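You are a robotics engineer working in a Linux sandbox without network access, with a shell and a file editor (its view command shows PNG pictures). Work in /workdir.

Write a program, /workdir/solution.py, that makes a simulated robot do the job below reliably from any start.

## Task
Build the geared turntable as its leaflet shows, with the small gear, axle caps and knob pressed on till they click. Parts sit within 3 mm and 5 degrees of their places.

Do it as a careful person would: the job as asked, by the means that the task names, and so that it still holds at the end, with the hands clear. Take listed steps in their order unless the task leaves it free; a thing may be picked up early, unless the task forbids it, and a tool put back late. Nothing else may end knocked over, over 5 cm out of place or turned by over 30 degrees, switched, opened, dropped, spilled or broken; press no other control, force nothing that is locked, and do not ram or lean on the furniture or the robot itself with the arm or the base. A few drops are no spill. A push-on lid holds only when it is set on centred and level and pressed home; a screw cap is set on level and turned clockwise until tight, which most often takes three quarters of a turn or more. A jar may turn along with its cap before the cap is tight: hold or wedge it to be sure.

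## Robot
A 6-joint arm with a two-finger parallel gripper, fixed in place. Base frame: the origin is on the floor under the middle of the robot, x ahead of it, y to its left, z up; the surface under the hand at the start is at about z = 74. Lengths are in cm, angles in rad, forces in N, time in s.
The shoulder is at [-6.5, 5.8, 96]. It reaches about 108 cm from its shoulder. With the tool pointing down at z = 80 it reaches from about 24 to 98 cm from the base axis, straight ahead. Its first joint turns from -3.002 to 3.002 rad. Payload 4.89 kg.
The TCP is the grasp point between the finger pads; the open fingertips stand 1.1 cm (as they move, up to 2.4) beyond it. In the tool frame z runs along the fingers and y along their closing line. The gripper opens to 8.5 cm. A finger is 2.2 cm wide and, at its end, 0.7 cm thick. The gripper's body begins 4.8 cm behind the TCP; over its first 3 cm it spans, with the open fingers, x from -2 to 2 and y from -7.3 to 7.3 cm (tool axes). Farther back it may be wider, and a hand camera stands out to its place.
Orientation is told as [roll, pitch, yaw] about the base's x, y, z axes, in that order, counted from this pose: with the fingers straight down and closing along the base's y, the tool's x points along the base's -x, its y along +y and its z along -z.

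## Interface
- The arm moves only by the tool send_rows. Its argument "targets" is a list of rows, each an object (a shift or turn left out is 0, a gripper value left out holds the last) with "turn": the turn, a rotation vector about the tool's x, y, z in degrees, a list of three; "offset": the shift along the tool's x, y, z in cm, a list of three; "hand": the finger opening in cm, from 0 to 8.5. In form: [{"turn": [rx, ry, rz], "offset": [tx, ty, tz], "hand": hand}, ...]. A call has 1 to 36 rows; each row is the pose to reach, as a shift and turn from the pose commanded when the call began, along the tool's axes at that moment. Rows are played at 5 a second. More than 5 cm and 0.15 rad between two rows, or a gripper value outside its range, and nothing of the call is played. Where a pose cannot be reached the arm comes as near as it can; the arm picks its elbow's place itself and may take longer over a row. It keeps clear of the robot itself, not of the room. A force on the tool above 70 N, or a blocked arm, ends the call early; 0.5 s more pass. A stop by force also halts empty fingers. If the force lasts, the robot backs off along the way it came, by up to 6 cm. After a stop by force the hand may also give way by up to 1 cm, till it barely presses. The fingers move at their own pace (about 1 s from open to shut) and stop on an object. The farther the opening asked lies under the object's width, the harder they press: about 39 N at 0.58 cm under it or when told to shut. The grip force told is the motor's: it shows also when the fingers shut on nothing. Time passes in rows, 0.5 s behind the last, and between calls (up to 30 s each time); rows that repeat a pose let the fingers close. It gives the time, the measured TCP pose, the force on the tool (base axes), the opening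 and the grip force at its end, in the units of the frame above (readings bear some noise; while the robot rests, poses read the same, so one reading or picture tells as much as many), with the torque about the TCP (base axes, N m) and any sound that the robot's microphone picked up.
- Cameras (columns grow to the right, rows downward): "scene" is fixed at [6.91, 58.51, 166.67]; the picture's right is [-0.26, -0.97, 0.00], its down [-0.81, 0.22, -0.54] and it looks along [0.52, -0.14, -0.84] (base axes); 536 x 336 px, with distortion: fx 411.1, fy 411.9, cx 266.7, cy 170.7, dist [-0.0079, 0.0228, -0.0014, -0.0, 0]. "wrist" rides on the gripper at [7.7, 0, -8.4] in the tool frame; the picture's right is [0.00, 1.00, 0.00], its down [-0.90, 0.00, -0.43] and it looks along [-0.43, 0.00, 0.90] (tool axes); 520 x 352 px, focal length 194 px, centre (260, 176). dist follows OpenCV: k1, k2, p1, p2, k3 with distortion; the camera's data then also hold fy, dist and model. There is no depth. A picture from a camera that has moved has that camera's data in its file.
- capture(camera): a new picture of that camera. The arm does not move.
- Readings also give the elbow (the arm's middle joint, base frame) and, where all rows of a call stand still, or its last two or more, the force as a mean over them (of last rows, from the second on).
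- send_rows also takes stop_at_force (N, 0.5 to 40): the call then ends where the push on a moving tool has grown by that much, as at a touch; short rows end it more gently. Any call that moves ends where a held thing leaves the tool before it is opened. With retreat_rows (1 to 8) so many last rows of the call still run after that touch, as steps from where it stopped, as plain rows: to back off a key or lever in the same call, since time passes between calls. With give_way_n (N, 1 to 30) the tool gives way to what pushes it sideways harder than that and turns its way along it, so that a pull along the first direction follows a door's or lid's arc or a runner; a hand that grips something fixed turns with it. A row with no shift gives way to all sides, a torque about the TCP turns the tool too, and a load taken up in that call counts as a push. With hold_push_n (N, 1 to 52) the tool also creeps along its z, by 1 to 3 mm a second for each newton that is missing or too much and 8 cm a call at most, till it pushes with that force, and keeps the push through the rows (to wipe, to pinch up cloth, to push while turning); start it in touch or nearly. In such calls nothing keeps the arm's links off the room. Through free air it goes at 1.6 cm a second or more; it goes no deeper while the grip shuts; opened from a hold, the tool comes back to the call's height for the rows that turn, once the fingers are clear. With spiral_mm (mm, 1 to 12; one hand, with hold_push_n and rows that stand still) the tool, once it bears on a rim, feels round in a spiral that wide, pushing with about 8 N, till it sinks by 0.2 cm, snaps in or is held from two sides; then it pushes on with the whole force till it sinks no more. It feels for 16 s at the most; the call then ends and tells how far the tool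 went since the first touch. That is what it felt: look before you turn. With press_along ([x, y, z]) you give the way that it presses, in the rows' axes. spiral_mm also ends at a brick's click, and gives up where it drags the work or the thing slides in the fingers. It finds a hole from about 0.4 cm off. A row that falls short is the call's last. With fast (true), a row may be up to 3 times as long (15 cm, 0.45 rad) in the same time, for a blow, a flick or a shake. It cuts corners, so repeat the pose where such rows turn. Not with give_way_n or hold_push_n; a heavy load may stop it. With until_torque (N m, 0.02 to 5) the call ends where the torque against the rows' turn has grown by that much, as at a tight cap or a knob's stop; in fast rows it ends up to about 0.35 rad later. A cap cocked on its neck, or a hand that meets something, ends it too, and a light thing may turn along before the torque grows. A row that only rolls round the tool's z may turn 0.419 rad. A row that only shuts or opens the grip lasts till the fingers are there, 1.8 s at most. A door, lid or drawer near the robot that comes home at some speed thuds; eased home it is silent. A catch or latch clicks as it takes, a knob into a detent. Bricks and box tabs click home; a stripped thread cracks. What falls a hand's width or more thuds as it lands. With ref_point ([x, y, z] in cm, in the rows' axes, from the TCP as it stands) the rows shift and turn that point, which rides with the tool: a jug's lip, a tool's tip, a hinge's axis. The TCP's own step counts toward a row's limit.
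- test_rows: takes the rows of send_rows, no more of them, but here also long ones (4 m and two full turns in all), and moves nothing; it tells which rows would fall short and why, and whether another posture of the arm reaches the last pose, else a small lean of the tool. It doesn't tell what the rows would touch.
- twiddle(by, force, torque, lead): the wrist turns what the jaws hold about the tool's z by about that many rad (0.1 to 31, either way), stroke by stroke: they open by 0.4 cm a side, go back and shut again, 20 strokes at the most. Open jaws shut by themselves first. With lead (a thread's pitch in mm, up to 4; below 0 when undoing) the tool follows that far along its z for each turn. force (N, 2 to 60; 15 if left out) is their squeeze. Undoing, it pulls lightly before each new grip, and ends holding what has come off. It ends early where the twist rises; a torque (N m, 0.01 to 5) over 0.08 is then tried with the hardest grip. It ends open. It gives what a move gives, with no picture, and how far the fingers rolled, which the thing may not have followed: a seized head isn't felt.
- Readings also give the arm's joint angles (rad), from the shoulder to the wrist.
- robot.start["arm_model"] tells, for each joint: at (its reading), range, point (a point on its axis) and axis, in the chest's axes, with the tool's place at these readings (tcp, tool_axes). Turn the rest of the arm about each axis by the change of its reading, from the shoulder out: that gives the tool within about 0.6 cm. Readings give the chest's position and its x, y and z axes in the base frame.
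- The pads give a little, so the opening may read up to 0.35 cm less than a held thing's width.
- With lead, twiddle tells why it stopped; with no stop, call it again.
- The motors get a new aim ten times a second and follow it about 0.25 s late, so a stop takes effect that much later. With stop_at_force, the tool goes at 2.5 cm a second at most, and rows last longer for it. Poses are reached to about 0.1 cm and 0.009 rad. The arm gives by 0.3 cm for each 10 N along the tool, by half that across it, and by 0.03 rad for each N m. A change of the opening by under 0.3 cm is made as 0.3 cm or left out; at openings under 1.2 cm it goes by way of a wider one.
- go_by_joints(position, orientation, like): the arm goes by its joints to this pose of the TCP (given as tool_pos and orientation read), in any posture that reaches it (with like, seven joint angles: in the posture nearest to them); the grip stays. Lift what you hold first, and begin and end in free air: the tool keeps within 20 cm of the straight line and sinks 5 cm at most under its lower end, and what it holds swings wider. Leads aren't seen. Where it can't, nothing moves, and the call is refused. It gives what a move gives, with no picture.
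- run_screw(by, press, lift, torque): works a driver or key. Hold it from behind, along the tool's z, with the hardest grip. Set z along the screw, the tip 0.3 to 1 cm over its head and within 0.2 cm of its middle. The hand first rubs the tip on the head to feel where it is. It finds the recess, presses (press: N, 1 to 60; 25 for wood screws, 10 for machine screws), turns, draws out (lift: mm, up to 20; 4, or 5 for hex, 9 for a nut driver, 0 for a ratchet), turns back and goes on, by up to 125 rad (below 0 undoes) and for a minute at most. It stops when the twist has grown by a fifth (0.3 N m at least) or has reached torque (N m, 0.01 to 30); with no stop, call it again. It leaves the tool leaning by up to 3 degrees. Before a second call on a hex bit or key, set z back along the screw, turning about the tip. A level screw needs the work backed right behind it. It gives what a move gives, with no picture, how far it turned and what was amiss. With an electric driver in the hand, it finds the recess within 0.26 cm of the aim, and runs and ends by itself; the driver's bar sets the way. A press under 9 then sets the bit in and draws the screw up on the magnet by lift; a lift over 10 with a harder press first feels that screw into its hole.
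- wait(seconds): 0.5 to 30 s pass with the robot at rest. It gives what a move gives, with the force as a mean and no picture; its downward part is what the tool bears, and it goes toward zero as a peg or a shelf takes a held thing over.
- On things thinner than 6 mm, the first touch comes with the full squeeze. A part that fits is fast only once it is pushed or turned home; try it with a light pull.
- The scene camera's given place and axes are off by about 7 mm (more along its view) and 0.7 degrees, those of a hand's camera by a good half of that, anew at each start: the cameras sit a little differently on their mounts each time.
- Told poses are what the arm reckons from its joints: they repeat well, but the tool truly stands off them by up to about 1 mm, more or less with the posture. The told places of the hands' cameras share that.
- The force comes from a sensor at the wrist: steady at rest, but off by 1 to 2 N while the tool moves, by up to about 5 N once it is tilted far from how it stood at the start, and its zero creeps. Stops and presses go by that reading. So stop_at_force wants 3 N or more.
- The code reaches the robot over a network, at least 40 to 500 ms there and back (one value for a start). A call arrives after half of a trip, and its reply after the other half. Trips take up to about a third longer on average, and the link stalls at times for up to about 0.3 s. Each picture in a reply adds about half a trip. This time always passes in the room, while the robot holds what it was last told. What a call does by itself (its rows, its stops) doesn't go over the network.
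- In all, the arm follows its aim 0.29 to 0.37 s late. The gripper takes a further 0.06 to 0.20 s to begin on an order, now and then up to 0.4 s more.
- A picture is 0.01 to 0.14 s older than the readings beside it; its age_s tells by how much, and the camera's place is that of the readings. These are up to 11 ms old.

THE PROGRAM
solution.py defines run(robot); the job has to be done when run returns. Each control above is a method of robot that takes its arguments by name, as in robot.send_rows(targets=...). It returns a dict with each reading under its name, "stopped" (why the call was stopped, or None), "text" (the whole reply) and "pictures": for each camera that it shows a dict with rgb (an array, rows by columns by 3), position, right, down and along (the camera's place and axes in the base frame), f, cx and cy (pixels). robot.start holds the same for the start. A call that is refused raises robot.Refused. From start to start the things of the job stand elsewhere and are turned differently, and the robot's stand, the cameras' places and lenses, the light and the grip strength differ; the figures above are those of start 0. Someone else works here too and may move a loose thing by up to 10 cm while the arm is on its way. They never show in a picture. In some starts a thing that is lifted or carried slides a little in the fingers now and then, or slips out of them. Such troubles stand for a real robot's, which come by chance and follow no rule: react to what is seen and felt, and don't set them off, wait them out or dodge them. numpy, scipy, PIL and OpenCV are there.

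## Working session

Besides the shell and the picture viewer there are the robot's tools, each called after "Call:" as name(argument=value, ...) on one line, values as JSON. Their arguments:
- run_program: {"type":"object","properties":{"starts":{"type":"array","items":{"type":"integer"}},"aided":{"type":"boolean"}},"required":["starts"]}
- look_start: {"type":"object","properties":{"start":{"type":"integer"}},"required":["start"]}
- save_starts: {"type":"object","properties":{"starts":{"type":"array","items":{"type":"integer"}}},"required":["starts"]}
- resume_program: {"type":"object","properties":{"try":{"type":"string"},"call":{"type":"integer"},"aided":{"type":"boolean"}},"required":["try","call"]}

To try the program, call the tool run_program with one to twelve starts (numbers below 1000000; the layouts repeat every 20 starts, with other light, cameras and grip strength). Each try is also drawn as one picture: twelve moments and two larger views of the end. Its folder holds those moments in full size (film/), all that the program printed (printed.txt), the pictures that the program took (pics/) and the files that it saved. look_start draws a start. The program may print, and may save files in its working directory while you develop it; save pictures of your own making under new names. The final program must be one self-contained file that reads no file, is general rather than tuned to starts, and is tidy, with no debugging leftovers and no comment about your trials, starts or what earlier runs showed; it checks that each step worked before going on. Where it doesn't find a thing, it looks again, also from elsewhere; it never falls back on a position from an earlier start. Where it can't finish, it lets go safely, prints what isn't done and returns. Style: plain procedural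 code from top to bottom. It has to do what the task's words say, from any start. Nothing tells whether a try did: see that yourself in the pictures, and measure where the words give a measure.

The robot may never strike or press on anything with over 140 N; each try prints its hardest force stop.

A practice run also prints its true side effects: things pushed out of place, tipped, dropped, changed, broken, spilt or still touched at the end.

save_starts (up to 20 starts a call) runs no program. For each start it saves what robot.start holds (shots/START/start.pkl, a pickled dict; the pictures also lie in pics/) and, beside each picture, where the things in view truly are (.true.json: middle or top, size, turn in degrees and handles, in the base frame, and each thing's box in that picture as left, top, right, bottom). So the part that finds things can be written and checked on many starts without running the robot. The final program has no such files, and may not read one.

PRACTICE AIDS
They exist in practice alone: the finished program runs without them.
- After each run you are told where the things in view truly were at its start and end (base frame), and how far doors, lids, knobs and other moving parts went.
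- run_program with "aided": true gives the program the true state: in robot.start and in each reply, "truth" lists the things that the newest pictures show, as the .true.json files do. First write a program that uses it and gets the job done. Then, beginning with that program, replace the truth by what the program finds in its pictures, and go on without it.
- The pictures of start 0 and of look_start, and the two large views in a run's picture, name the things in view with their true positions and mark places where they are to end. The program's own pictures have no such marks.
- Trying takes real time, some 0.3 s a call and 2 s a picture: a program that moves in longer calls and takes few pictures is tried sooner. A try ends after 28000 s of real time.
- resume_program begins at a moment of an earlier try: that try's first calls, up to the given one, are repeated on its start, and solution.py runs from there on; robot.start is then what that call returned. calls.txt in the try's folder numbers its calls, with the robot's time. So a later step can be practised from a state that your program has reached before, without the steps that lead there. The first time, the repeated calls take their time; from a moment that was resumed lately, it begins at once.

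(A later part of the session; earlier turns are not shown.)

View /workdir/runs/002_start1/pics/000_scene.png

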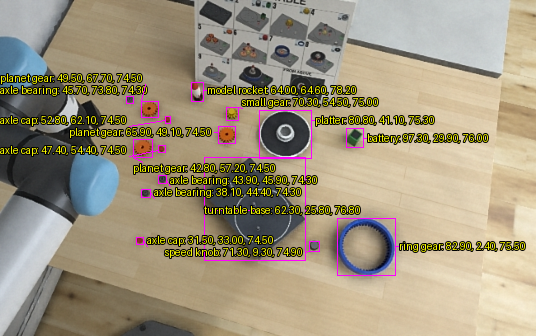

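View /workdir/runs/002_start1/pics/000_wrist.png

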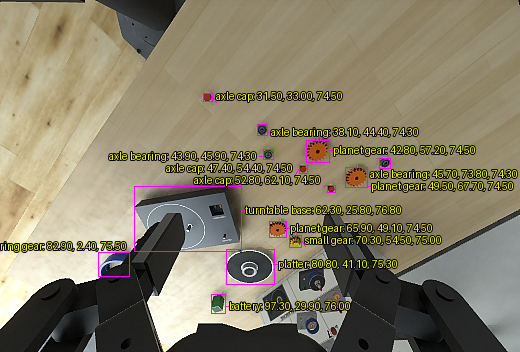

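```bash
cd /workdir; mkdir -p tmp; python3 -c "
import json,pickle,cv2,numpy as np
ims=[]
for i in range(20):
    s=pickle.load(open(f'shots/{i}/start.pkl','rb'))
    p=s['pictures']['scene']
    im=p['rgb'][:,:,::-1].copy()
    cv2.putText(im,str(i),(5,25),0,0.9,(0,0,255),2)
    ims.append(im)
    print(i,s['tool_pos'],s['orientation'],s['chest position'],s['arm_model']['point'][0],p['position'],p['along'],p['f'],im.shape, s['pictures']['wrist']['f'],s['pictures']['wrist']['rgb'].shape, s['pictures']['wrist'].get('dist'))
for k in range(0,20,6):
    g=ims[k:k+6]
    while len(g)<6: g.append(np.zeros_like(ims[0]))
    cv2.imwrite(f'tmp/m{k}.png',np.vstack([np.hstack(g[0:3]),np.hstack(g[3:6])]))
"
python3 -c "
import json,numpy as np
for i in range(20):
    d=json.load(open(f'/workdir/shots/{i}/pics/000_scene.true.json'))
    print('---',i,len(d['things']))
    print('; '.join(f\"{t['name']} {t['centre']} {t['size']} {t['yaw']}\"+('' if 'box' in t else ' NOBOX') + (f' TILT{t[\"tilt\"]}' if t['tilt'] else '') for t in d['things']))
"
```

```text
0 [11.83, 44.55, 100.69] [-0.001, 0.0, 0.002] [0.01, -0.0, 96.0] [6.0, 0.0, 0.0] [  6.91  58.51 166.67] [ 0.5205 -0.1381 -0.8426] 411.1 (336, 536, 3) 194.1 (352, 520, 3) None
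1 [36.77, 43.43, 109.2] [0.0, 0.0, 0.0] [-0.01, -0.01, 96.02] [6.0, 0.0, 0.0] [ 51.35   0.81 181.5 ] [ 0.1629  0.2968 -0.941 ] 407.0 (336, 536, 3) 194.1 (352, 520, 3) None
2 [47.13, 31.92, 109.87] [0.0, -0.002, 0.0] [-0.01, 0.0, 96.0] [6.0, 0.0, 0.0] [ 30.71 -65.62 142.03] [ 0.3371  0.6921 -0.6383] 354.1 (336, 536, 3) 194.1 (352, 520, 3) None
3 [48.01, 35.85, 101.45] [-0.001, 0.0, 0.0] [0.01, -0.02, 96.0] [6.0, 0.0, 0.0] [ -1.55  54.46 168.91] [ 0.489  -0.2121 -0.8461] 385.0 (336, 536, 3) 194.1 (352, 520, 3) None
4 [18.39, 44.87, 100.71] [0.0, 0.0, 0.0] [0.01, 0.0, 96.0] [6.0, 0.0, 0.0] [  7.05  86.28 142.08] [ 0.5672 -0.5282 -0.6319] 378.0 (336, 536, 3) 194.1 (352, 520, 3) None
5 [31.71, 38.55, 104.04] [0.002, 0.002, 0.0] [0.02, 0.0, 96.0] [6.0, 0.0, 0.0] [ 44.11  55.93 170.43] [ 0.3141 -0.4117 -0.8555] 324.9 (336, 536, 3) 194.1 (352, 520, 3) None
6 [60.32, 3.13, 104.23] [0.0, 0.002, 0.0] [0.01, 0.01, 96.01] [6.0, 0.0, 0.0] [ -1.7   37.94 160.25] [ 0.5857 -0.0855 -0.806 ] 347.7 (336, 536, 3) 194.1 (352, 520, 3) None
7 [30.8, 42.72, 100.38] [-0.002, 0.0, 0.002] [-0.0, 0.0, 96.0] [6.0, 0.0, 0.0] [ 55.79 -34.27 138.96] [-0.1368  0.7906 -0.5968] 414.5 (336, 536, 3) 194.1 (352, 520, 3) None
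8 [56.06, 13.73, 107.24] [0.0, 0.003, 0.001] [-0.0, 0.01, 96.0] [6.0, 0.0, 0.0] [ 90.17 -48.72 144.85] [-0.2983  0.6887 -0.6609] 400.9 (336, 536, 3) 194.1 (352, 520, 3) None
9 [52.56, 19.47, 99.66] [0.0, 0.0, 0.0] [0.01, 0.01, 95.98] [6.0, 0.0, 0.0] [ 84.39 -49.31 140.6 ] [-0.2763  0.7556 -0.5939] 436.1 (336, 536, 3) 194.1 (352, 520, 3) None
10 [54.07, 4.73, 105.07] [0.002, -0.002, -0.004] [0.0, -0.02, 95.99] [6.0, 0.0, 0.0] [ 62.14 -52.93 140.34] [-0.0369  0.775  -0.6308] 369.0 (336, 536, 3) 194.1 (352, 520, 3) None
11 [52.82, 34.36, 105.35] [0.0, 0.002, 0.002] [-0.01, -0.0, 96.0] [6.0, 0.0, 0.0] [100.9  -35.8  138.07] [-0.3817  0.6918 -0.613 ] 354.9 (336, 536, 3) 194.1 (352, 520, 3) None
12 [48.31, 24.36, 100.17] [0.0, 0.0, 0.0] [0.0, 0.01, 96.01] [6.0, 0.0, 0.0] [ 96.81 -29.34 159.39] [-0.2863  0.5411 -0.7907] 323.9 (336, 536, 3) 194.1 (352, 520, 3) None
13 [39.59, -28.6, 109.63] [0.0, 0.0, 0.0] [0.0, -0.01, 96.0] [6.0, 0.0, 0.0] [ 33.12  41.27 164.39] [ 0.3921 -0.4286 -0.814 ] 345.0 (336, 536, 3) 194.1 (352, 520, 3) None
14 [48.77, 28.17, 103.78] [0.0, -0.002, 0.0] [0.01, 0.0, 95.99] [6.0, 0.0, 0.0] [ 54.43 -43.68 141.29] [-0.0142  0.7657 -0.6431] 413.7 (336, 536, 3) 194.1 (352, 520, 3) None
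15 [10.49, 47.52, 103.79] [0.0, 0.0, 0.0] [0.01, 0.02, 96.0] [6.0, 0.0, 0.0] [ 54.14 -17.45 166.99] [-0.006   0.5757 -0.8177] 387.4 (336, 536, 3) 194.1 (352, 520, 3) None
16 [54.25, 23.14, 105.52] [-0.002, -0.002, -0.002] [0.0, 0.0, 96.0] [6.0, 0.0, 0.0] [-18.12  29.89 159.36] [ 0.6846  0.132  -0.7169] 445.4 (336, 536, 3) 194.1 (352, 520, 3) None
17 [47.38, -26.72, 103.39] [0.0, 0.0, 0.0] [-0.0, 0.0, 96.01] [6.0, 0.0, 0.0] [-27.79 -75.47 152.7 ] [ 0.6337  0.2477 -0.7328] 309.1 (336, 536, 3) 194.1 (352, 520, 3) None
18 [55.63, -6.76, 108.4] [-0.002, 0.0, 0.0] [0.01, -0.01, 95.99] [6.0, 0.0, 0.0] [  2.33  22.44 169.24] [ 0.5463  0.014  -0.8375] 351.1 (336, 536, 3) 194.1 (352, 520, 3) None
19 [34.8, 49.81, 102.72] [-0.002, 0.004, 0.0] [0.01, -0.0, 96.0] [6.0, 0.0, 0.0] [ 70.04 -42.44 138.52] [-0.1132  0.8171 -0.5652] 448.0 (336, 536, 3) 194.1 (352, 520, 3) None
--- 0 16
turntable base [62.7, 40.0, 76.8] [23.0, 16.0, 5.6] -42.0; battery [50.8, 27.8, 76.0] [3.0, 3.0, 4.0] -162.0; axle bearing [36.4, 58.2, 74.3] [2.2, 2.2, 0.7] -94.0; planet gear [63.7, 69.5, 74.5] [4.8, 4.9, 1.1] -37.0; axle bearing [55.6, 56.3, 74.3] [2.2, 2.2, 0.7] 27.0; planet gear [45.0, 66.2, 74.5] [4.8, 4.9, 1.1] -72.0; axle bearing [50.6, 75.1, 74.3] [2.2, 2.2, 0.7] -136.0; planet gear [41.3, 43.2, 74.5] [4.8, 4.9, 1.1] 168.0; ring gear [90.1, 11.0, 75.5] [14.4, 14.4, 3.0] -103.0; platter [79.9, 48.7, 75.3] [15.0, 15.0, 2.6] -48.0; model rocket [93.3, 39.5, 78.2] [3.0, 3.0, 8.5] -84.0; axle cap [67.8, 63.2, 74.5] [1.6, 1.6, 1.0] -83.0; axle cap [39.0, 35.7, 74.5] [1.6, 1.6, 1.0] -139.0; axle cap [40.4, 62.1, 74.5] [1.6, 1.6, 1.0] -103.0; small gear [30.6, 47.2, 75.0] [3.4, 3.4, 2.1] 75.0; speed knob [62.5, 21.9, 74.9] [2.4, 2.4, 1.8] -42.0
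--- 1 16
turntable base [62.3, 25.8, 76.8] [23.0, 16.0, 5.6] 101.0; battery [97.3, 29.9, 76.0] [3.0, 3.0, 4.0] -157.0; axle bearing [45.7, 73.8, 74.3] [2.2, 2.2, 0.7] 34.0; planet gear [65.9, 49.1, 74.5] [4.8, 4.9, 1.1] 127.0; axle bearing [38.1, 44.4, 74.3] [2.2, 2.2, 0.7] -132.0; planet gear [42.8, 57.2, 74.5] [4.8, 4.9, 1.1] 53.0; axle bearing [43.9, 45.9, 74.3] [2.2, 2.2, 0.7] 120.0; planet gear [49.5, 67.7, 74.5] [4.8, 4.9, 1.1] -154.0; ring gear [82.9, 2.4, 75.5] [14.4, 14.4, 3.0] 15.0; platter [80.8, 41.1, 75.3] [15.0, 15.0, 2.6] -135.0; model rocket [64.0, 64.6, 78.2] [3.0, 3.0, 8.5] 10.0; axle cap [31.5, 33.0, 74.5] [1.6, 1.6, 1.0] -44.0; axle cap [52.8, 62.1, 74.5] [1.6, 1.6, 1.0] 58.0; axle cap [47.4, 54.4, 74.5] [1.6, 1.6, 1.0] 146.0; small gear [70.3, 54.5, 75.0] [3.4, 3.4, 2.1] -120.0; speed knob [71.3, 9.3, 74.9] [2.4, 2.4, 1.8] 88.0
--- 2 16
turntable base [68.3, 1.5, 76.8] [23.0, 16.0, 5.6] -91.0; battery [51.7, -8.1, 76.0] [3.0, 3.0, 4.0] 86.0; axle bearing [76.2, 22.5, 74.3] [2.2, 2.2, 0.7] 128.0; planet gear [76.8, 30.5, 74.5] [4.8, 4.9, 1.1] 28.0; axle bearing [88.0, 30.2, 74.3] [2.2, 2.2, 0.7] -179.0; planet gear [80.4, 43.6, 74.5] [4.8, 4.9, 1.1] 42.0; axle bearing [66.6, 35.0, 74.3] [2.2, 2.2, 0.7] 64.0; planet gear [50.3, 20.0, 74.5] [4.8, 4.9, 1.1] -86.0; ring gear [66.3, -28.9, 75.5] [14.4, 14.4, 3.0] -80.0; platter [87.9, -4.1, 75.3] [15.0, 15.0, 2.6] 15.0; model rocket [88.6, 23.9, 78.2] [3.0, 3.0, 8.5] -84.0; axle cap [64.3, 27.3, 74.5] [1.6, 1.6, 1.0] 57.0; axle cap [57.3, 20.3, 74.5] [1.6, 1.6, 1.0] -91.0; axle cap [53.1, 9.2, 74.5] [1.6, 1.6, 1.0] -137.0; small gear [91.2, 9.2, 75.0] [3.4, 3.4, 2.1] -63.0; speed knob [59.4, -16.3, 74.9] [2.4, 2.4, 1.8] 166.0
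--- 3 15
turntable base [44.9, 36.3, 76.8] [23.0, 16.0, 5.6] -129.0; battery [71.3, 12.1, 76.0] [3.0, 3.0, 4.0] -113.0; axle bearing [26.0, 40.8, 74.3] [2.2, 2.2, 0.7] -79.0; planet gear [54.0, 52.6, 74.5] [4.8, 4.9, 1.1] 45.0; axle bearing [64.2, 30.7, 74.3] [2.2, 2.2, 0.7] 134.0; planet gear [40.2, 58.0, 74.5] [4.8, 4.9, 1.1] -66.0; axle bearing [32.1, 73.8, 74.3] [2.2, 2.2, 0.7] 27.0; planet gear [38.0, 68.2, 74.5] [4.8, 4.9, 1.1] 142.0; ring gear [94.2, 25.7, 75.5] [14.4, 14.4, 3.0] 61.0; platter [76.7, 40.4, 75.3] [15.0, 15.0, 2.6] 130.0; model rocket [55.4, 23.3, 78.2] [3.0, 3.0, 8.5] 120.0; axle cap [54.3, 71.2, 74.5] [1.6, 1.6, 1.0] -7.0; axle cap [28.3, 30.2, 74.5] [1.6, 1.6, 1.0] -156.0; axle cap [20.9, 45.5, 74.5] [1.6, 1.6, 1.0] 77.0; small gear [35.3, 52.9, 75.0] [3.4, 3.4, 2.1] 105.0
--- 4 16
turntable base [60.0, 27.1, 76.8] [23.0, 16.0, 5.6] -91.0; battery [74.6, 0.6, 76.0] [3.0, 3.0, 4.0] -51.0; axle bearing [51.4, 11.6, 74.3] [2.2, 2.2, 0.7] 91.0; planet gear [68.8, 59.4, 74.5] [4.8, 4.9, 1.1] -78.0; axle bearing [86.6, 43.9, 74.3] [2.2, 2.2, 0.7] -31.0; planet gear [75.4, 37.3, 74.5] [4.8, 4.9, 1.1] -159.0; axle bearing [61.1, 44.8, 74.3] [2.2, 2.2, 0.7] 87.0; planet gear [57.8, 50.5, 74.5] [4.8, 4.9, 1.1] 95.0; ring gear [50.9, -15.0, 75.5] [14.4, 14.4, 3.0] -149.0; platter [78.8, 18.4, 75.3] [15.0, 15.0, 2.6] -103.0; model rocket [44.4, 52.6, 78.2] [3.0, 3.0, 8.5] -52.0; axle cap [80.9, 60.4, 74.5] [1.6, 1.6, 1.0] -32.0; axle cap [64.5, 51.7, 74.5] [1.6, 1.6, 1.0] 20.0; axle cap [37.9, 56.4, 74.5] [1.6, 1.6, 1.0] 68.0; small gear [69.7, 47.3, 75.0] [3.4, 3.4, 2.1] -67.0; speed knob [64.6, 10.3, 74.9] [2.4, 2.4, 1.8] 44.0
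--- 5 15
turntable base [71.5, 7.0, 76.8] [23.0, 16.0, 5.6] -90.0; battery [95.5, 3.0, 76.0] [3.0, 3.0, 4.0] -122.0; axle bearing [91.4, 21.2, 74.3] [2.2, 2.2, 0.7] -160.0; planet gear [85.5, 34.7, 74.5] [4.8, 4.9, 1.1] 54.0; axle bearing [75.4, 52.1, 74.3] [2.2, 2.2, 0.7] 13.0; planet gear [60.0, 25.9, 74.5] [4.8, 4.9, 1.1] -24.0; axle bearing [59.1, 7.0, 74.3] [2.2, 2.2, 0.7] 162.0; planet gear [66.9, 49.7, 74.5] [4.8, 4.9, 1.1] 146.0; ring gear [65.5, -30.2, 75.5] [14.4, 14.4, 3.0] -39.0; platter [93.4, -14.5, 75.3] [15.0, 15.0, 2.6] 151.0; model rocket [61.8, 34.4, 78.2] [3.0, 3.0, 8.5] -75.0; axle cap [69.9, 24.0, 74.5] [1.6, 1.6, 1.0] -38.0; axle cap [72.8, 30.1, 74.5] [1.6, 1.6, 1.0] 153.0; small gear [84.2, 48.6, 75.0] [3.4, 3.4, 2.1] -118.0; speed knob [60.3, -7.1, 74.9] [2.4, 2.4, 1.8] 100.0
--- 6 16
turntable base [62.9, 17.0, 76.8] [23.0, 16.0, 5.6] 143.0; battery [85.9, 16.4, 76.0] [3.0, 3.0, 4.0] -158.0; axle bearing [32.3, 30.4, 74.3] [2.2, 2.2, 0.7] 140.0; planet gear [54.6, 40.4, 74.5] [4.8, 4.9, 1.1] 104.0; axle bearing [72.7, 42.8, 74.3] [2.2, 2.2, 0.7] -51.0; planet gear [48.8, 31.9, 74.5] [4.8, 4.9, 1.1] -130.0; axle bearing [44.7, 51.5, 74.3] [2.2, 2.2, 0.7] -98.0; planet gear [49.5, 61.3, 74.5] [4.8, 4.9, 1.1] -99.0; ring gear [83.8, -5.8, 75.5] [14.4, 14.4, 3.0] 100.0; platter [81.4, 30.8, 75.3] [15.0, 15.0, 2.6] -155.0; model rocket [52.4, 51.1, 78.2] [3.0, 3.0, 8.5] 178.0; axle cap [34.1, 24.2, 74.5] [1.6, 1.6, 1.0] 91.0; axle cap [29.5, 51.0, 74.5] [1.6, 1.6, 1.0] 46.0; axle cap [41.5, 58.3, 74.5] [1.6, 1.6, 1.0] -133.0; small gear [67.6, 51.5, 75.0] [3.4, 3.4, 2.1] 171.0; speed knob [65.9, 35.4, 74.9] [2.4, 2.4, 1.8] 55.0
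--- 7 16
turntable base [47.1, 46.8, 76.8] [23.0, 16.0, 5.6] -49.0; battery [59.0, 34.2, 76.0] [3.0, 3.0, 4.0] -31.0; axle bearing [28.5, 79.9, 74.3] [2.2, 2.2, 0.7] 51.0; planet gear [66.1, 65.5, 74.5] [4.8, 4.9, 1.1] -44.0; axle bearing [21.3, 49.0, 74.3] [2.2, 2.2, 0.7] -45.0; planet gear [30.7, 58.5, 74.5] [4.8, 4.9, 1.1] 28.0; axle bearing [58.3, 63.5, 74.3] [2.2, 2.2, 0.7] -101.0; planet gear [13.5, 76.4, 74.5] [4.8, 4.9, 1.1] -156.0; ring gear [78.6, 26.0, 75.5] [14.4, 14.4, 3.0] 140.0; platter [72.3, 48.9, 75.3] [15.0, 15.0, 2.6] -57.0; model rocket [18.6, 57.0, 78.2] [3.0, 3.0, 8.5] 38.0; axle cap [27.1, 71.8, 74.5] [1.6, 1.6, 1.0] 179.0; axle cap [28.6, 46.5, 74.5] [1.6, 1.6, 1.0] 27.0; axle cap [18.1, 70.3, 74.5] [1.6, 1.6, 1.0] 148.0; small gear [58.0, 53.9, 75.0] [3.4, 3.4, 2.1] 48.0; speed knob [55.2, 25.8, 74.9] [2.4, 2.4, 1.8] 145.0
--- 8 16
turntable base [64.5, 25.0, 76.8] [23.0, 16.0, 5.6] -44.0; battery [78.9, 15.9, 76.0] [3.0, 3.0, 4.0] 4.0; axle bearing [43.4, 46.9, 74.3] [2.2, 2.2, 0.7] 8.0; planet gear [68.2, 43.9, 74.5] [4.8, 4.9, 1.1] 81.0; axle bearing [57.4, 69.7, 74.3] [2.2, 2.2, 0.7] 120.0; planet gear [30.4, 58.8, 74.5] [4.8, 4.9, 1.1] -99.0; axle bearing [42.2, 15.6, 74.3] [2.2, 2.2, 0.7] -53.0; planet gear [48.8, 43.0, 74.5] [4.8, 4.9, 1.1] -141.0; ring gear [97.6, 12.5, 75.5] [14.4, 14.4, 3.0] -2.0; platter [84.5, 29.4, 75.3] [15.0, 15.0, 2.6] -45.0; model rocket [73.9, 5.8, 78.2] [3.0, 3.0, 8.5] 171.0; axle cap [45.7, 51.7, 74.5] [1.6, 1.6, 1.0] -33.0; axle cap [47.1, 17.0, 74.5] [1.6, 1.6, 1.0] 99.0; axle cap [33.3, 24.0, 74.5] [1.6, 1.6, 1.0] 73.0; small gear [37.6, 38.4, 75.0] [3.4, 3.4, 2.1] -30.0; speed knob [54.7, 9.7, 74.9] [2.4, 2.4, 1.8] 160.0
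--- 9 16
turntable base [59.7, 30.3, 76.8] [23.0, 16.0, 5.6] -48.0; battery [69.6, 17.7, 76.0] [3.0, 3.0, 4.0] -6.0; axle bearing [47.2, 67.6, 74.3] [2.2, 2.2, 0.7] 148.0; planet gear [41.0, 35.8, 74.5] [4.8, 4.9, 1.1] 11.0; axle bearing [28.9, 57.5, 74.3] [2.2, 2.2, 0.7] -101.0; planet gear [48.9, 55.1, 74.5] [4.8, 4.9, 1.1] -115.0; axle bearing [51.7, 45.9, 74.3] [2.2, 2.2, 0.7] -132.0; planet gear [38.1, 51.8, 74.5] [4.8, 4.9, 1.1] 64.0; ring gear [99.1, 16.9, 75.5] [14.4, 14.4, 3.0] 46.0; platter [83.5, 34.2, 75.3] [15.0, 15.0, 2.6] -132.0; model rocket [79.0, 14.0, 78.2] [3.0, 3.0, 8.5] -66.0; axle cap [42.2, 44.7, 74.5] [1.6, 1.6, 1.0] -102.0; axle cap [24.5, 43.9, 74.5] [1.6, 1.6, 1.0] -79.0; axle cap [28.9, 38.1, 74.5] [1.6, 1.6, 1.0] 53.0; small gear [46.8, 24.5, 75.0] [3.4, 3.4, 2.1] -8.0; speed knob [63.8, 11.7, 74.9] [2.4, 2.4, 1.8] -34.0
--- 10 16
turntable base [61.5, 30.2, 76.8] [23.0, 16.0, 5.6] -48.0; battery [75.5, 20.5, 76.0] [3.0, 3.0, 4.0] 78.0; axle bearing [54.4, 16.5, 74.3] [2.2, 2.2, 0.7] 103.0; planet gear [43.9, 37.3, 74.5] [4.8, 4.9, 1.1] 142.0; axle bearing [35.9, 47.6, 74.3] [2.2, 2.2, 0.7] 30.0; planet gear [26.7, 31.8, 74.5] [4.8, 4.9, 1.1] -119.0; axle bearing [51.9, 46.2, 74.3] [2.2, 2.2, 0.7] 57.0; planet gear [36.4, 61.8, 74.5] [4.8, 4.9, 1.1] 85.0; ring gear [82.0, -0.4, 75.5] [14.4, 14.4, 3.0] 114.0; platter [82.6, 35.7, 75.3] [15.0, 15.0, 2.6] 126.0; model rocket [95.9, 26.1, 78.2] [3.0, 3.0, 8.5] 37.0; axle cap [74.9, 43.9, 74.5] [1.6, 1.6, 1.0] -119.0; axle cap [62.9, 47.8, 74.5] [1.6, 1.6, 1.0] 22.0; axle cap [18.7, 49.0, 74.5] [1.6, 1.6, 1.0] -135.0; small gear [21.4, 44.8, 75.0] [3.4, 3.4, 2.1] 47.0; speed knob [86.1, 15.2, 74.9] [2.4, 2.4, 1.8] -45.0
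--- 11 16
turntable base [62.9, 22.6, 76.8] [23.0, 16.0, 5.6] -136.0; battery [63.7, 5.2, 76.0] [3.0, 3.0, 4.0] -52.0; axle bearing [55.3, 59.7, 74.3] [2.2, 2.2, 0.7] -48.0; planet gear [39.7, 37.9, 74.5] [4.8, 4.9, 1.1] -179.0; axle bearing [60.5, 43.9, 74.3] [2.2, 2.2, 0.7] -21.0; planet gear [51.6, 48.7, 74.5] [4.8, 4.9, 1.1] 161.0; axle bearing [48.3, 32.3, 74.3] [2.2, 2.2, 0.7] -36.0; planet gear [28.4, 56.7, 74.5] [4.8, 4.9, 1.1] 55.0; ring gear [93.0, 14.7, 75.5] [14.4, 14.4, 3.0] -128.0; platter [84.6, 36.4, 75.3] [15.0, 15.0, 2.6] -50.0; model rocket [70.1, 44.3, 78.2] [3.0, 3.0, 8.5] -23.0; axle cap [61.8, 39.4, 74.5] [1.6, 1.6, 1.0] 45.0; axle cap [49.4, 57.0, 74.5] [1.6, 1.6, 1.0] -50.0; axle cap [51.3, 64.3, 74.5] [1.6, 1.6, 1.0] 16.0 NOBOX; small gear [36.3, 64.9, 75.0] [3.4, 3.4, 2.1] 18.0; speed knob [52.7, 30.9, 74.9] [2.4, 2.4, 1.8] -137.0
--- 12 15
turntable base [59.5, 13.6, 76.8] [23.0, 16.0, 5.6] 105.0; battery [81.4, 43.9, 76.0] [3.0, 3.0, 4.0] -7.0; axle bearing [48.2, 27.2, 74.3] [2.2, 2.2, 0.7] 82.0; planet gear [77.4, 22.9, 74.5] [4.8, 4.9, 1.1] 107.0; axle bearing [39.2, 59.4, 74.3] [2.2, 2.2, 0.7] 92.0; planet gear [69.6, 38.6, 74.5] [4.8, 4.9, 1.1] -151.0; axle bearing [62.1, 61.7, 74.3] [2.2, 2.2, 0.7] -76.0; planet gear [49.9, 40.2, 74.5] [4.8, 4.9, 1.1] -179.0; ring gear [95.7, 8.0, 75.5] [14.4, 14.4, 3.0] -54.0; platter [90.4, 29.6, 75.3] [15.0, 15.0, 2.6] -42.0; model rocket [55.4, 47.8, 78.2] [3.0, 3.0, 8.5] -117.0; axle cap [53.0, 54.1, 74.5] [1.6, 1.6, 1.0] -20.0 NOBOX; axle cap [52.0, 30.2, 74.5] [1.6, 1.6, 1.0] 124.0; small gear [48.6, 51.1, 75.0] [3.4, 3.4, 2.1] 119.0; speed knob [80.1, 15.3, 74.9] [2.4, 2.4, 1.8] -55.0
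--- 13 16
turntable base [59.3, -7.4, 76.8] [23.0, 16.0, 5.6] 148.0; battery [77.8, -9.4, 76.0] [3.0, 3.0, 4.0] 110.0; axle bearing [74.7, 22.3, 74.3] [2.2, 2.2, 0.7] 114.0; planet gear [57.0, 15.4, 74.5] [4.8, 4.9, 1.1] 106.0; axle bearing [72.0, 17.4, 74.3] [2.2, 2.2, 0.7] -18.0; planet gear [94.5, -4.5, 74.5] [4.8, 4.9, 1.1] 166.0; axle bearing [88.3, 27.4, 74.3] [2.2, 2.2, 0.7] -29.0; planet gear [86.9, 10.4, 74.5] [4.8, 4.9, 1.1] 43.0; ring gear [66.6, -39.8, 75.5] [14.4, 14.4, 3.0] 17.0; platter [88.5, -25.8, 75.3] [15.0, 15.0, 2.6] -101.0; model rocket [75.6, 11.1, 78.2] [3.0, 3.0, 8.5] -145.0; axle cap [80.9, 31.6, 74.5] [1.6, 1.6, 1.0] -64.0; axle cap [67.6, 12.6, 74.5] [1.6, 1.6, 1.0] -145.0; axle cap [95.9, 14.8, 74.5] [1.6, 1.6, 1.0] 92.0; small gear [80.3, -0.1, 75.0] [3.4, 3.4, 2.1] -124.0; speed knob [76.5, -18.2, 74.9] [2.4, 2.4, 1.8] 64.0
--- 14 16
turntable base [52.7, 28.3, 76.8] [23.0, 16.0, 5.6] -42.0; battery [66.5, 47.7, 76.0] [3.0, 3.0, 4.0] 55.0; axle bearing [40.0, 62.2, 74.3] [2.2, 2.2, 0.7] -74.0; planet gear [46.6, 69.4, 74.5] [4.8, 4.9, 1.1] 164.0; axle bearing [19.4, 32.8, 74.3] [2.2, 2.2, 0.7] -176.0; planet gear [53.6, 59.2, 74.5] [4.8, 4.9, 1.1] 67.0; axle bearing [20.0, 61.8, 74.3] [2.2, 2.2, 0.7] 140.0; planet gear [43.3, 50.8, 74.5] [4.8, 4.9, 1.1] -121.0; ring gear [77.3, 8.1, 75.5] [14.4, 14.4, 3.0] -138.0; platter [72.3, 36.6, 75.3] [15.0, 15.0, 2.6] -54.0; model rocket [63.0, 54.6, 78.2] [3.0, 3.0, 8.5] -175.0; axle cap [20.2, 38.8, 74.5] [1.6, 1.6, 1.0] 83.0; axle cap [55.4, 45.4, 74.5] [1.6, 1.6, 1.0] 4.0; axle cap [50.6, 47.8, 74.5] [1.6, 1.6, 1.0] -115.0; small gear [34.1, 36.1, 75.0] [3.4, 3.4, 2.1] 66.0; speed knob [86.5, 31.9, 74.9] [2.4, 2.4, 1.8] -22.0
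--- 15 16
turntable base [54.3, 39.3, 76.8] [23.0, 16.0, 5.6] -43.0; battery [62.3, 23.0, 76.0] [3.0, 3.0, 4.0] 96.0; axle bearing [52.4, 23.2, 74.3] [2.2, 2.2, 0.7] 42.0; planet gear [36.4, 64.7, 74.5] [4.8, 4.9, 1.1] -74.0; axle bearing [69.0, 49.9, 74.3] [2.2, 2.2, 0.7] -123.0; planet gear [35.1, 32.7, 74.5] [4.8, 4.9, 1.1] 167.0; axle bearing [43.8, 51.3, 74.3] [2.2, 2.2, 0.7] -57.0; planet gear [34.2, 53.9, 74.5] [4.8, 4.9, 1.1] -135.0; ring gear [80.2, 19.9, 75.5] [14.4, 14.4, 3.0] -43.0; platter [77.5, 40.9, 75.3] [15.0, 15.0, 2.6] 46.0; model rocket [58.1, 62.4, 78.2] [3.0, 3.0, 8.5] 15.0; axle cap [20.9, 65.9, 74.5] [1.6, 1.6, 1.0] -26.0; axle cap [47.7, 67.8, 74.5] [1.6, 1.6, 1.0] 148.0; axle cap [36.9, 76.0, 74.5] [1.6, 1.6, 1.0] -72.0; small gear [63.6, 53.1, 75.0] [3.4, 3.4, 2.1] -157.0; speed knob [97.0, 17.5, 74.9] [2.4, 2.4, 1.8] -43.0
--- 16 16
turntable base [52.7, 34.3, 76.8] [23.0, 16.0, 5.6] -45.0; battery [58.8, 15.4, 76.0] [3.0, 3.0, 4.0] 123.0; axle bearing [38.9, 60.0, 74.3] [2.2, 2.2, 0.7] 145.0; planet gear [64.9, 52.8, 74.5] [4.8, 4.9, 1.1] -51.0; axle bearing [41.2, 48.6, 74.3] [2.2, 2.2, 0.7] -89.0; planet gear [35.4, 52.4, 74.5] [4.8, 4.9, 1.1] -51.0; axle bearing [47.0, 56.7, 74.3] [2.2, 2.2, 0.7] 158.0; planet gear [25.2, 58.2, 74.5] [4.8, 4.9, 1.1] 75.0; ring gear [93.6, 21.2, 75.5] [14.4, 14.4, 3.0] 36.0; platter [77.0, 36.9, 75.3] [15.0, 15.0, 2.6] -55.0; model rocket [65.3, 24.4, 78.2] [3.0, 3.0, 8.5] 83.0; axle cap [36.9, 71.9, 74.5] [1.6, 1.6, 1.0] -37.0; axle cap [36.3, 19.3, 74.5] [1.6, 1.6, 1.0] -60.0; axle cap [35.9, 29.0, 74.5] [1.6, 1.6, 1.0] 22.0; small gear [42.8, 25.9, 75.0] [3.4, 3.4, 2.1] -105.0; speed knob [50.7, 15.7, 74.9] [2.4, 2.4, 1.8] -68.0
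--- 17 15
turntable base [30.0, -50.2, 76.8] [23.0, 16.0, 5.6] -21.0; battery [37.5, -70.3, 76.0] [3.0, 3.0, 4.0] 69.0; axle bearing [81.4, -39.3, 74.3] [2.2, 2.2, 0.7] -19.0 NOBOX; planet gear [77.5, -50.8, 74.5] [4.8, 4.9, 1.1] -41.0; axle bearing [48.2, -39.6, 74.3] [2.2, 2.2, 0.7] -173.0; planet gear [58.8, -44.6, 74.5] [4.8, 4.9, 1.1] -48.0; axle bearing [63.0, -67.4, 74.3] [2.2, 2.2, 0.7] -91.0; planet gear [57.9, -55.2, 74.5] [4.8, 4.9, 1.1] -4.0; ring gear [12.9, -71.2, 75.5] [14.4, 14.4, 3.0] -24.0; platter [51.0, -74.3, 75.3] [15.0, 15.0, 2.6] -131.0; model rocket [74.1, -40.5, 78.2] [3.0, 3.0, 8.5] -148.0; axle cap [54.4, -37.5, 74.5] [1.6, 1.6, 1.0] -175.0 NOBOX; axle cap [54.5, -49.1, 74.5] [1.6, 1.6, 1.0] -161.0 NOBOX; small gear [66.8, -28.2, 75.0] [3.4, 3.4, 2.1] -94.0; speed knob [43.3, -41.2, 74.9] [2.4, 2.4, 1.8] 31.0
--- 18 16
turntable base [56.4, 9.3, 76.8] [23.0, 16.0, 5.6] -82.0; battery [72.6, 37.5, 76.0] [3.0, 3.0, 4.0] 97.0; axle bearing [39.3, 29.6, 74.3] [2.2, 2.2, 0.7] -102.0; planet gear [73.1, 22.1, 74.5] [4.8, 4.9, 1.1] -47.0; axle bearing [65.5, 40.0, 74.3] [2.2, 2.2, 0.7] 65.0; planet gear [48.0, 65.3, 74.5] [4.8, 4.9, 1.1] 155.0; axle bearing [68.6, 58.7, 74.3] [2.2, 2.2, 0.7] 70.0; planet gear [39.8, 56.8, 74.5] [4.8, 4.9, 1.1] 137.0; ring gear [82.7, -2.0, 75.5] [14.4, 14.4, 3.0] -4.0; platter [87.9, 27.6, 75.3] [15.0, 15.0, 2.6] 33.0; model rocket [50.8, 55.3, 78.2] [3.0, 3.0, 8.5] 164.0; axle cap [31.0, 36.6, 74.5] [1.6, 1.6, 1.0] -141.0; axle cap [35.6, 37.4, 74.5] [1.6, 1.6, 1.0] 105.0; axle cap [57.9, 60.7, 74.5] [1.6, 1.6, 1.0] 143.0; small gear [25.0, 42.6, 75.0] [3.4, 3.4, 2.1] -84.0; speed knob [65.9, 22.5, 74.9] [2.4, 2.4, 1.8] 47.0
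--- 19 16
turntable base [56.5, 23.8, 76.8] [23.0, 16.0, 5.6] 52.0; battery [75.2, 21.7, 76.0] [3.0, 3.0, 4.0] 12.0; axle bearing [32.4, 60.1, 74.3] [2.2, 2.2, 0.7] 159.0; planet gear [42.1, 54.0, 74.5] [4.8, 4.9, 1.1] 34.0; axle bearing [55.8, 42.9, 74.3] [2.2, 2.2, 0.7] -104.0; planet gear [65.4, 47.9, 74.5] [4.8, 4.9, 1.1] 131.0; axle bearing [45.0, 41.8, 74.3] [2.2, 2.2, 0.7] -176.0; planet gear [63.0, 57.2, 74.5] [4.8, 4.9, 1.1] 87.0; ring gear [95.7, 27.6, 75.5] [14.4, 14.4, 3.0] 89.0; platter [81.1, 42.3, 75.3] [15.0, 15.0, 2.6] -52.0; model rocket [39.4, 35.1, 78.2] [3.0, 3.0, 8.5] -61.0; axle cap [52.5, 73.6, 74.5] [1.6, 1.6, 1.0] -121.0; axle cap [40.2, 47.4, 74.5] [1.6, 1.6, 1.0] -87.0; axle cap [34.8, 72.6, 74.5] [1.6, 1.6, 1.0] -134.0; small gear [23.2, 35.4, 75.0] [3.4, 3.4, 2.1] -106.0; speed knob [44.9, 29.7, 74.9] [2.4, 2.4, 1.8] 30.0
```

View /workdir/tmp/m0.png

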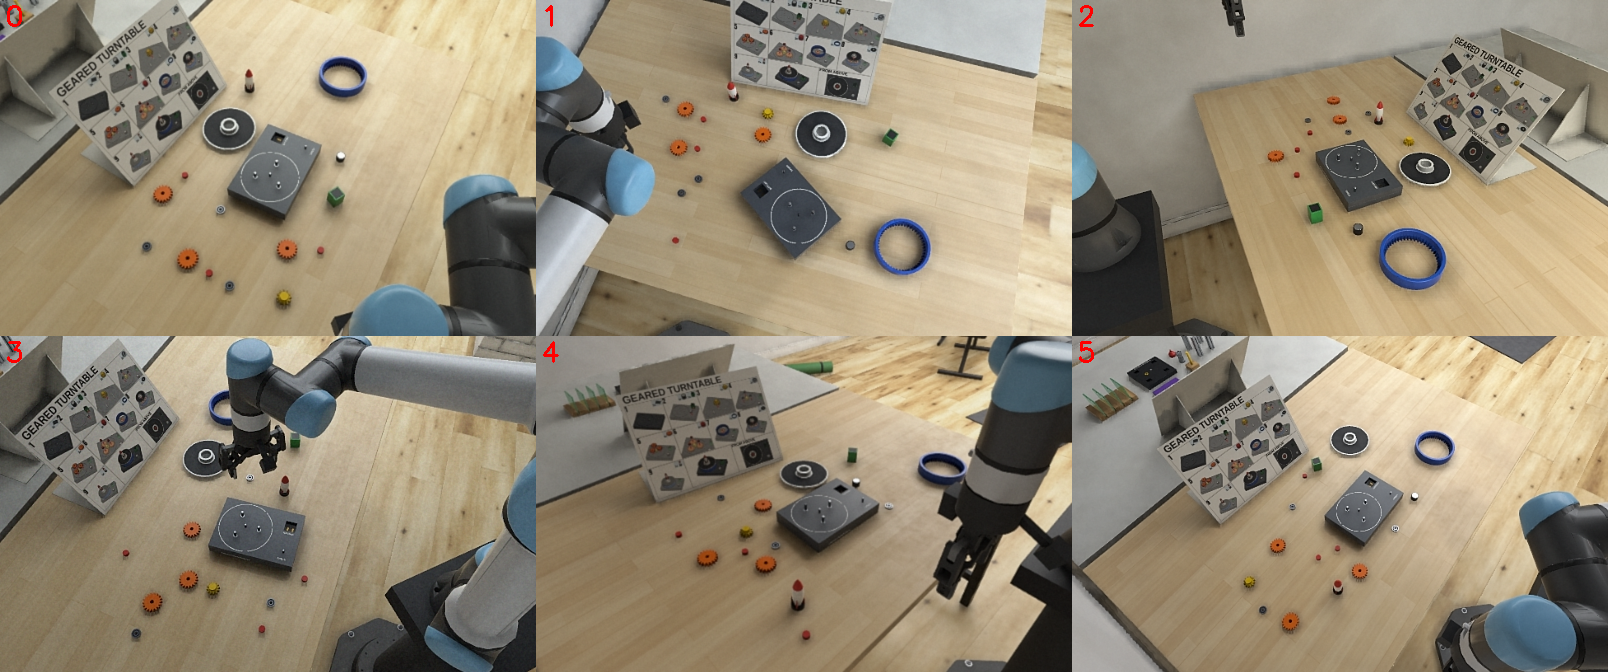

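View /workdir/tmp/m6.png

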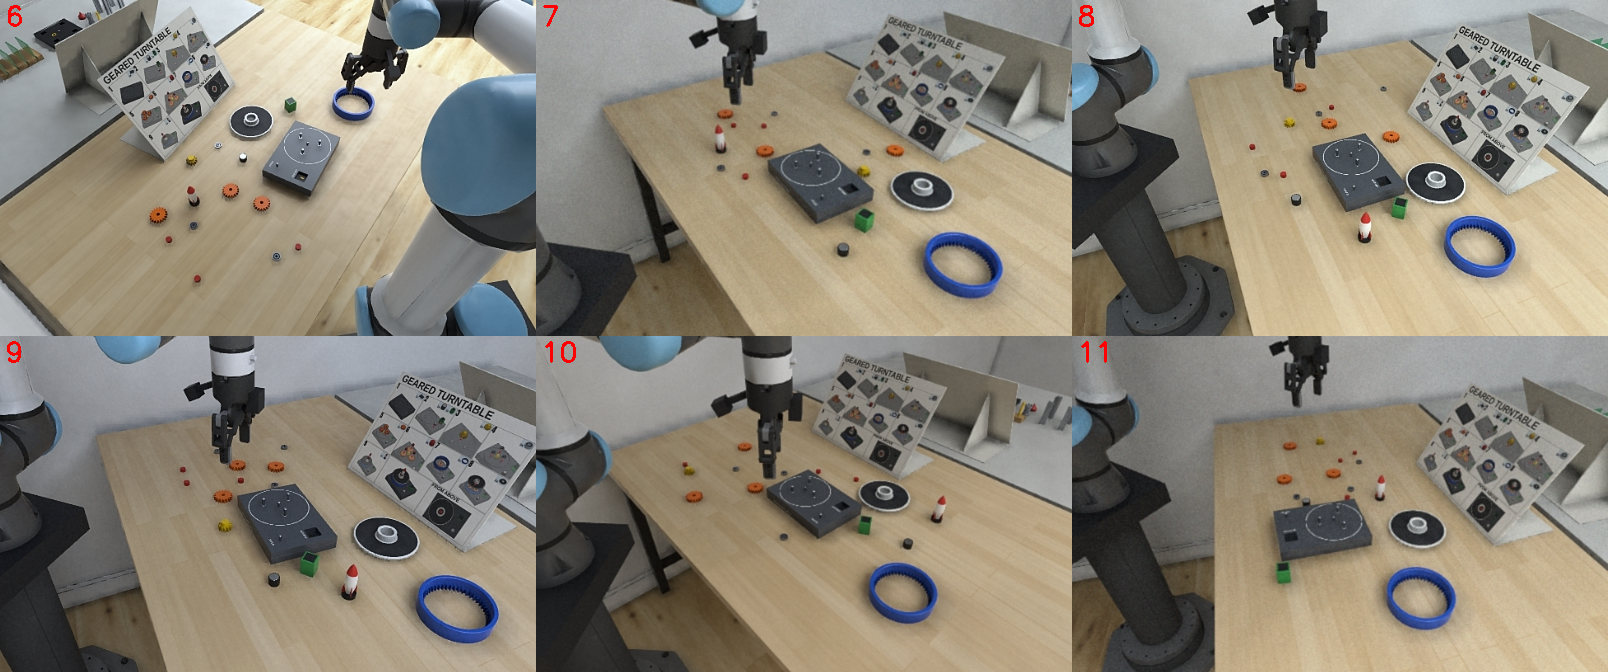

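View /workdir/tmp/m12.png

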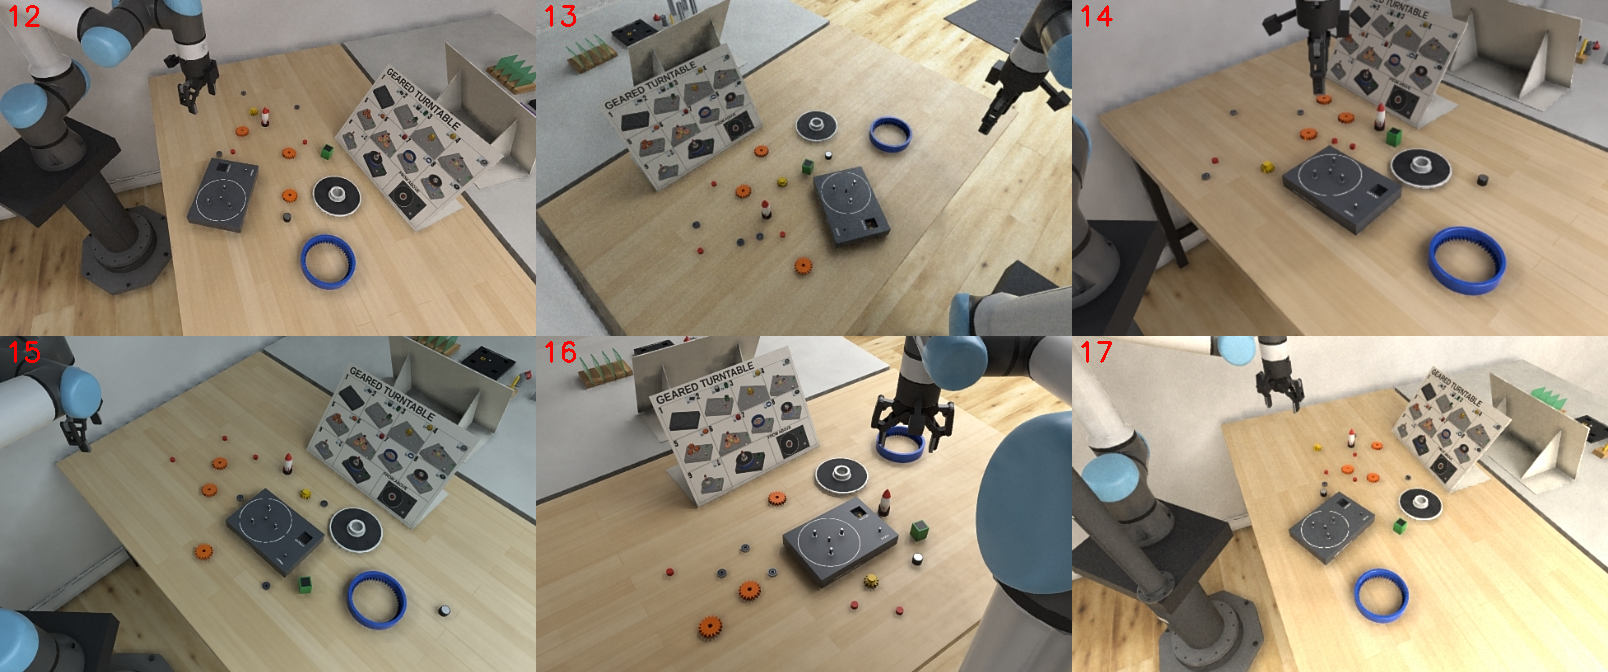

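```bash
cd /workdir; cat > tmp/geo.py <<'E'
import numpy as np, cv2, json, pickle
def ray(p,u,v):
    K=np.array([[p['f'],0,p['cx']],[0,p.get('fy',p['f']),p['cy']],[0,0,1.]])
    d=np.array(p.get('dist',[0]*5),float)
    x,y=cv2.undistortPoints(np.array([[[u,v]]],float),K,d)[0,0]
    return np.array(p['right'])*x+np.array(p['down'])*y+np.array(p['along'])
def hit(p,u,v,z):
    r=ray(p,u,v); o=np.array(p['position']); return o+r*(z-o[2])/r[2]
def proj(p,X):
    X=np.atleast_2d(X)-np.array(p['position'])
    c=np.stack([X@np.array(p[k]) for k in('right','down','along')],1)
    K=np.array([[p['f'],0,p['cx']],[0,p.get('fy',p['f']),p['cy']],[0,0,1.]])
    d=np.array(p.get('dist',[0]*5),float)
    return cv2.projectPoints(c,np.zeros(3),np.zeros(3),K,d)[0][:,0]
E
python3 -c "
import sys; sys.path.insert(0,'tmp')
from geo import *
s=pickle.load(open('shots/0/start.pkl','rb')); p=s['pictures']['scene']
print(hit(p,135,186,74),hit(p,223,101,74))
for z in (90,95,100,105): print(z,hit(p,44,85,z),hit(p,175,0,z))
cv2.imwrite('tmp/a.png',cv2.resize(p['rgb'][0:200,20:260,::-1],None,fx=5,fy=5,interpolation=cv2.INTER_CUBIC))
"
```

```text
[68.38639364 77.82722103 74.        ] [91.43881112 49.64365593 74.        ]
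90 [93.80348402 94.22447533 90.        ] [120.08659245  57.02471881  90.        ]
95 [88.13676405 91.89537168 95.        ] [112.70583123  57.12158077  95.        ]
100 [ 82.47004408  89.56626803 100.        ] [105.32507002  57.21844272 100.        ]
105 [ 76.80332411  87.23716439 105.        ] [ 97.94430881  57.31530467 105.        ]
```

View /workdir/tmp/a.png

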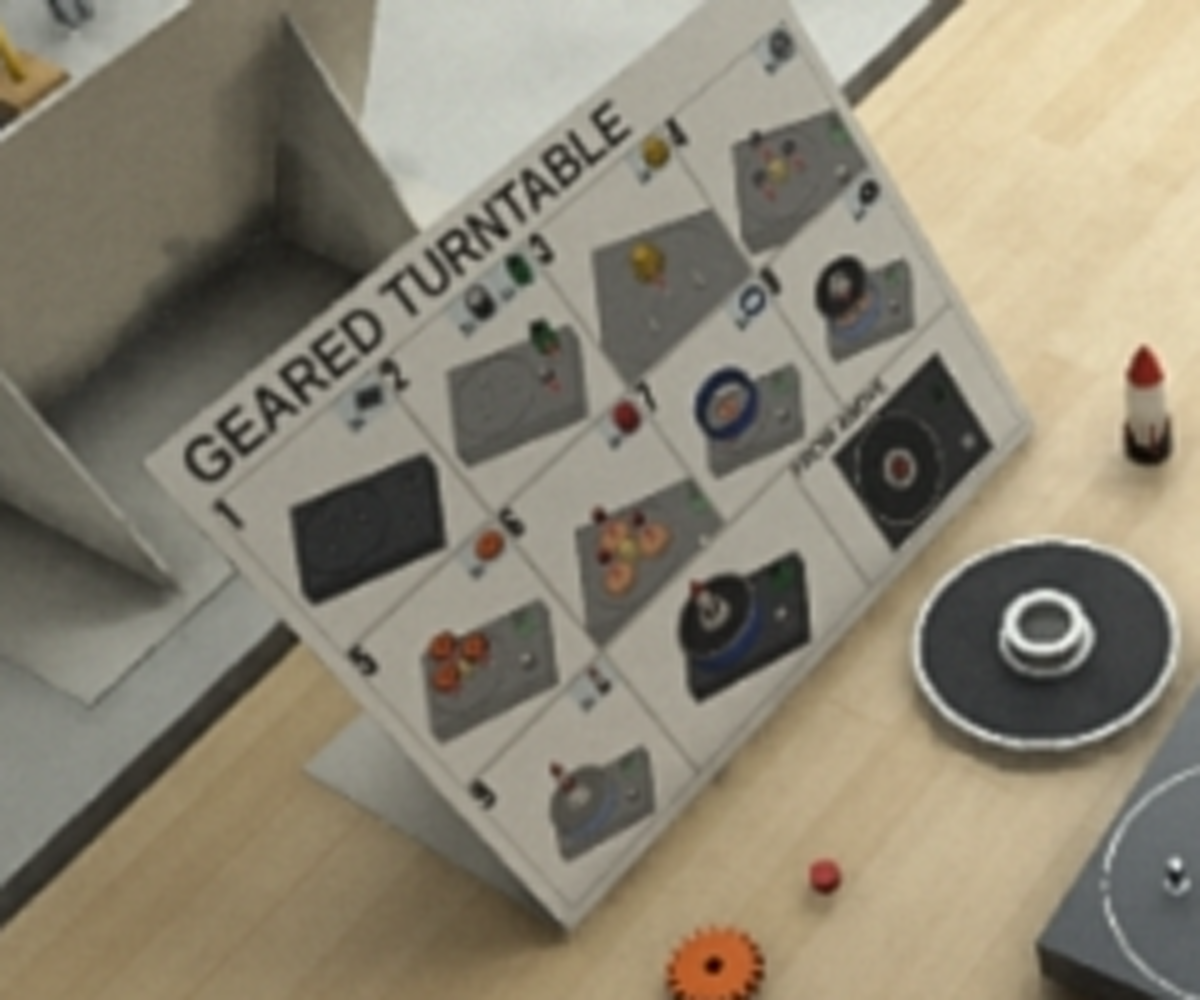

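```bash
cd /workdir; cat > tmp/lib0.py <<'E'
import numpy as np, cv2, pickle
from scipy.spatial.transform import Rotation as Rot
R0=np.diag([-1.,1,-1])
S={}
def ori(roll=0,pitch=0,yaw=0): return Rot.from_euler('xyz',[roll,pitch,yaw]).as_matrix()@R0
def init(robot):
    S['r']=robot; S['p']=np.array(robot.start['tool_pos'],float); S['R']=ori(*robot.start['orientation']); S['n']=0; S['log']=[]
def rows_to(poses,step=4.0,rstep=0.13):
    p0,Q0=S['p'],S['R']; p,Q=p0,Q0; rows=[]
    for (p1,Q1) in poses:
        p1=np.array(p1,float)
        rv=Rot.from_matrix(Q.T@Q1).as_rotvec()
        n=max(1,int(np.ceil(max(np.linalg.norm(p1-p)/step,np.linalg.norm(rv)/rstep))))
        for i in range(1,n+1):
            rows.append((p+(p1-p)*i/n,Q@Rot.from_rotvec(rv*i/n).as_matrix()))
        p,Q=p1,Q1
    return rows
def send(rows,hand=None,**kw):
    for k in range(0,len(rows),36):
        p0,Q0=S['p'],S['R']; T=[]
        for p,Q in rows[k:k+36]:
            d={'offset':(Q0.T@(p-p0)).tolist(),'turn':np.degrees(Rot.from_matrix(Q0.T@Q).as_rotvec()).tolist()}
            if hand is not None: d['hand']=hand
            T.append(d)
        r=S['r'].send_rows(targets=T,**kw)
        S['p'],S['R']=rows[k:k+36][-1]
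        if r['stopped']:
            print('STOPPED',r['text'])
            S['p']=np.array(r['tool_pos'],float); S['R']=ori(*r['orientation']); break
    return r
def go(p,Q=None,hand=None,step=4.0,**kw):
    return send(rows_to([(p,S['R'] if Q is None else Q)],step),hand,**kw)
def snap(name,cam='wrist'):
    r=S['r'].capture(camera=cam)
    pickle.dump(r,open(f'{name}.pkl','wb'))
    cv2.imwrite(f'{name}.png',r['pictures'][cam]['rgb'][:,:,::-1])
    return r
CAM=np.array([7.7,0,-8.4])
E
cat tmp/lib0.py > solution.py; cat >> solution.py <<'E'
def run(robot):
    init(robot)
    r=go([45,45,105]); print(r['text']); print(r.keys(), r['pictures'].keys())
    Q=ori(0,np.radians(-48),np.radians(39))
    a=np.array([68.4,77.8,74]); b=np.array([91.4,49.6,74]); up=np.array([11.8,10.2,28.])
    n=np.cross(b-a,up); n/=np.linalg.norm(n)
    print(n)
    k=0
    for (s,t,d) in [(0.5,0.7,24),(0.2,0.85,17),(0.5,0.85,17),(0.8,0.85,17),(0.8,0.6,17),(0.5,0.6,17),(0.2,0.6,17),(0.3,0.4,17),(0.7,0.4,17)]:
        c=a+(b-a)*s+up*t+n*d
        r=go(c-Q@CAM,Q); print(r['tool_pos'],c-Q@CAM)
        snap(f'leaf{k}'); k+=1
    go([55,45,100],Q)
    go([55,45,100],ori())
    for name,x,y,z in [('base',62.7,40,88),('base2',62.7,40,83),('bat',50.8,27.8,82),('knob',62.5,21.9,80),('sun',30.6,47.2,80),('pl',41.3,43.2,79),('bear',36.4,58.2,78),('cap',40.4,62.1,78),('plat',79.9,48.7,85),('ring',90.1,11,83),('rocket',91,39.5,87)]:
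        go([S['p'][0],S['p'][1],92]); go([x-2,y,92]); r=go([x-2,y,z]); print(name,r['tool_pos'],r['orientation'],r['joint angles'])
        snap(name)
    go([80,30,100])
E
```

```text
(no output)
```

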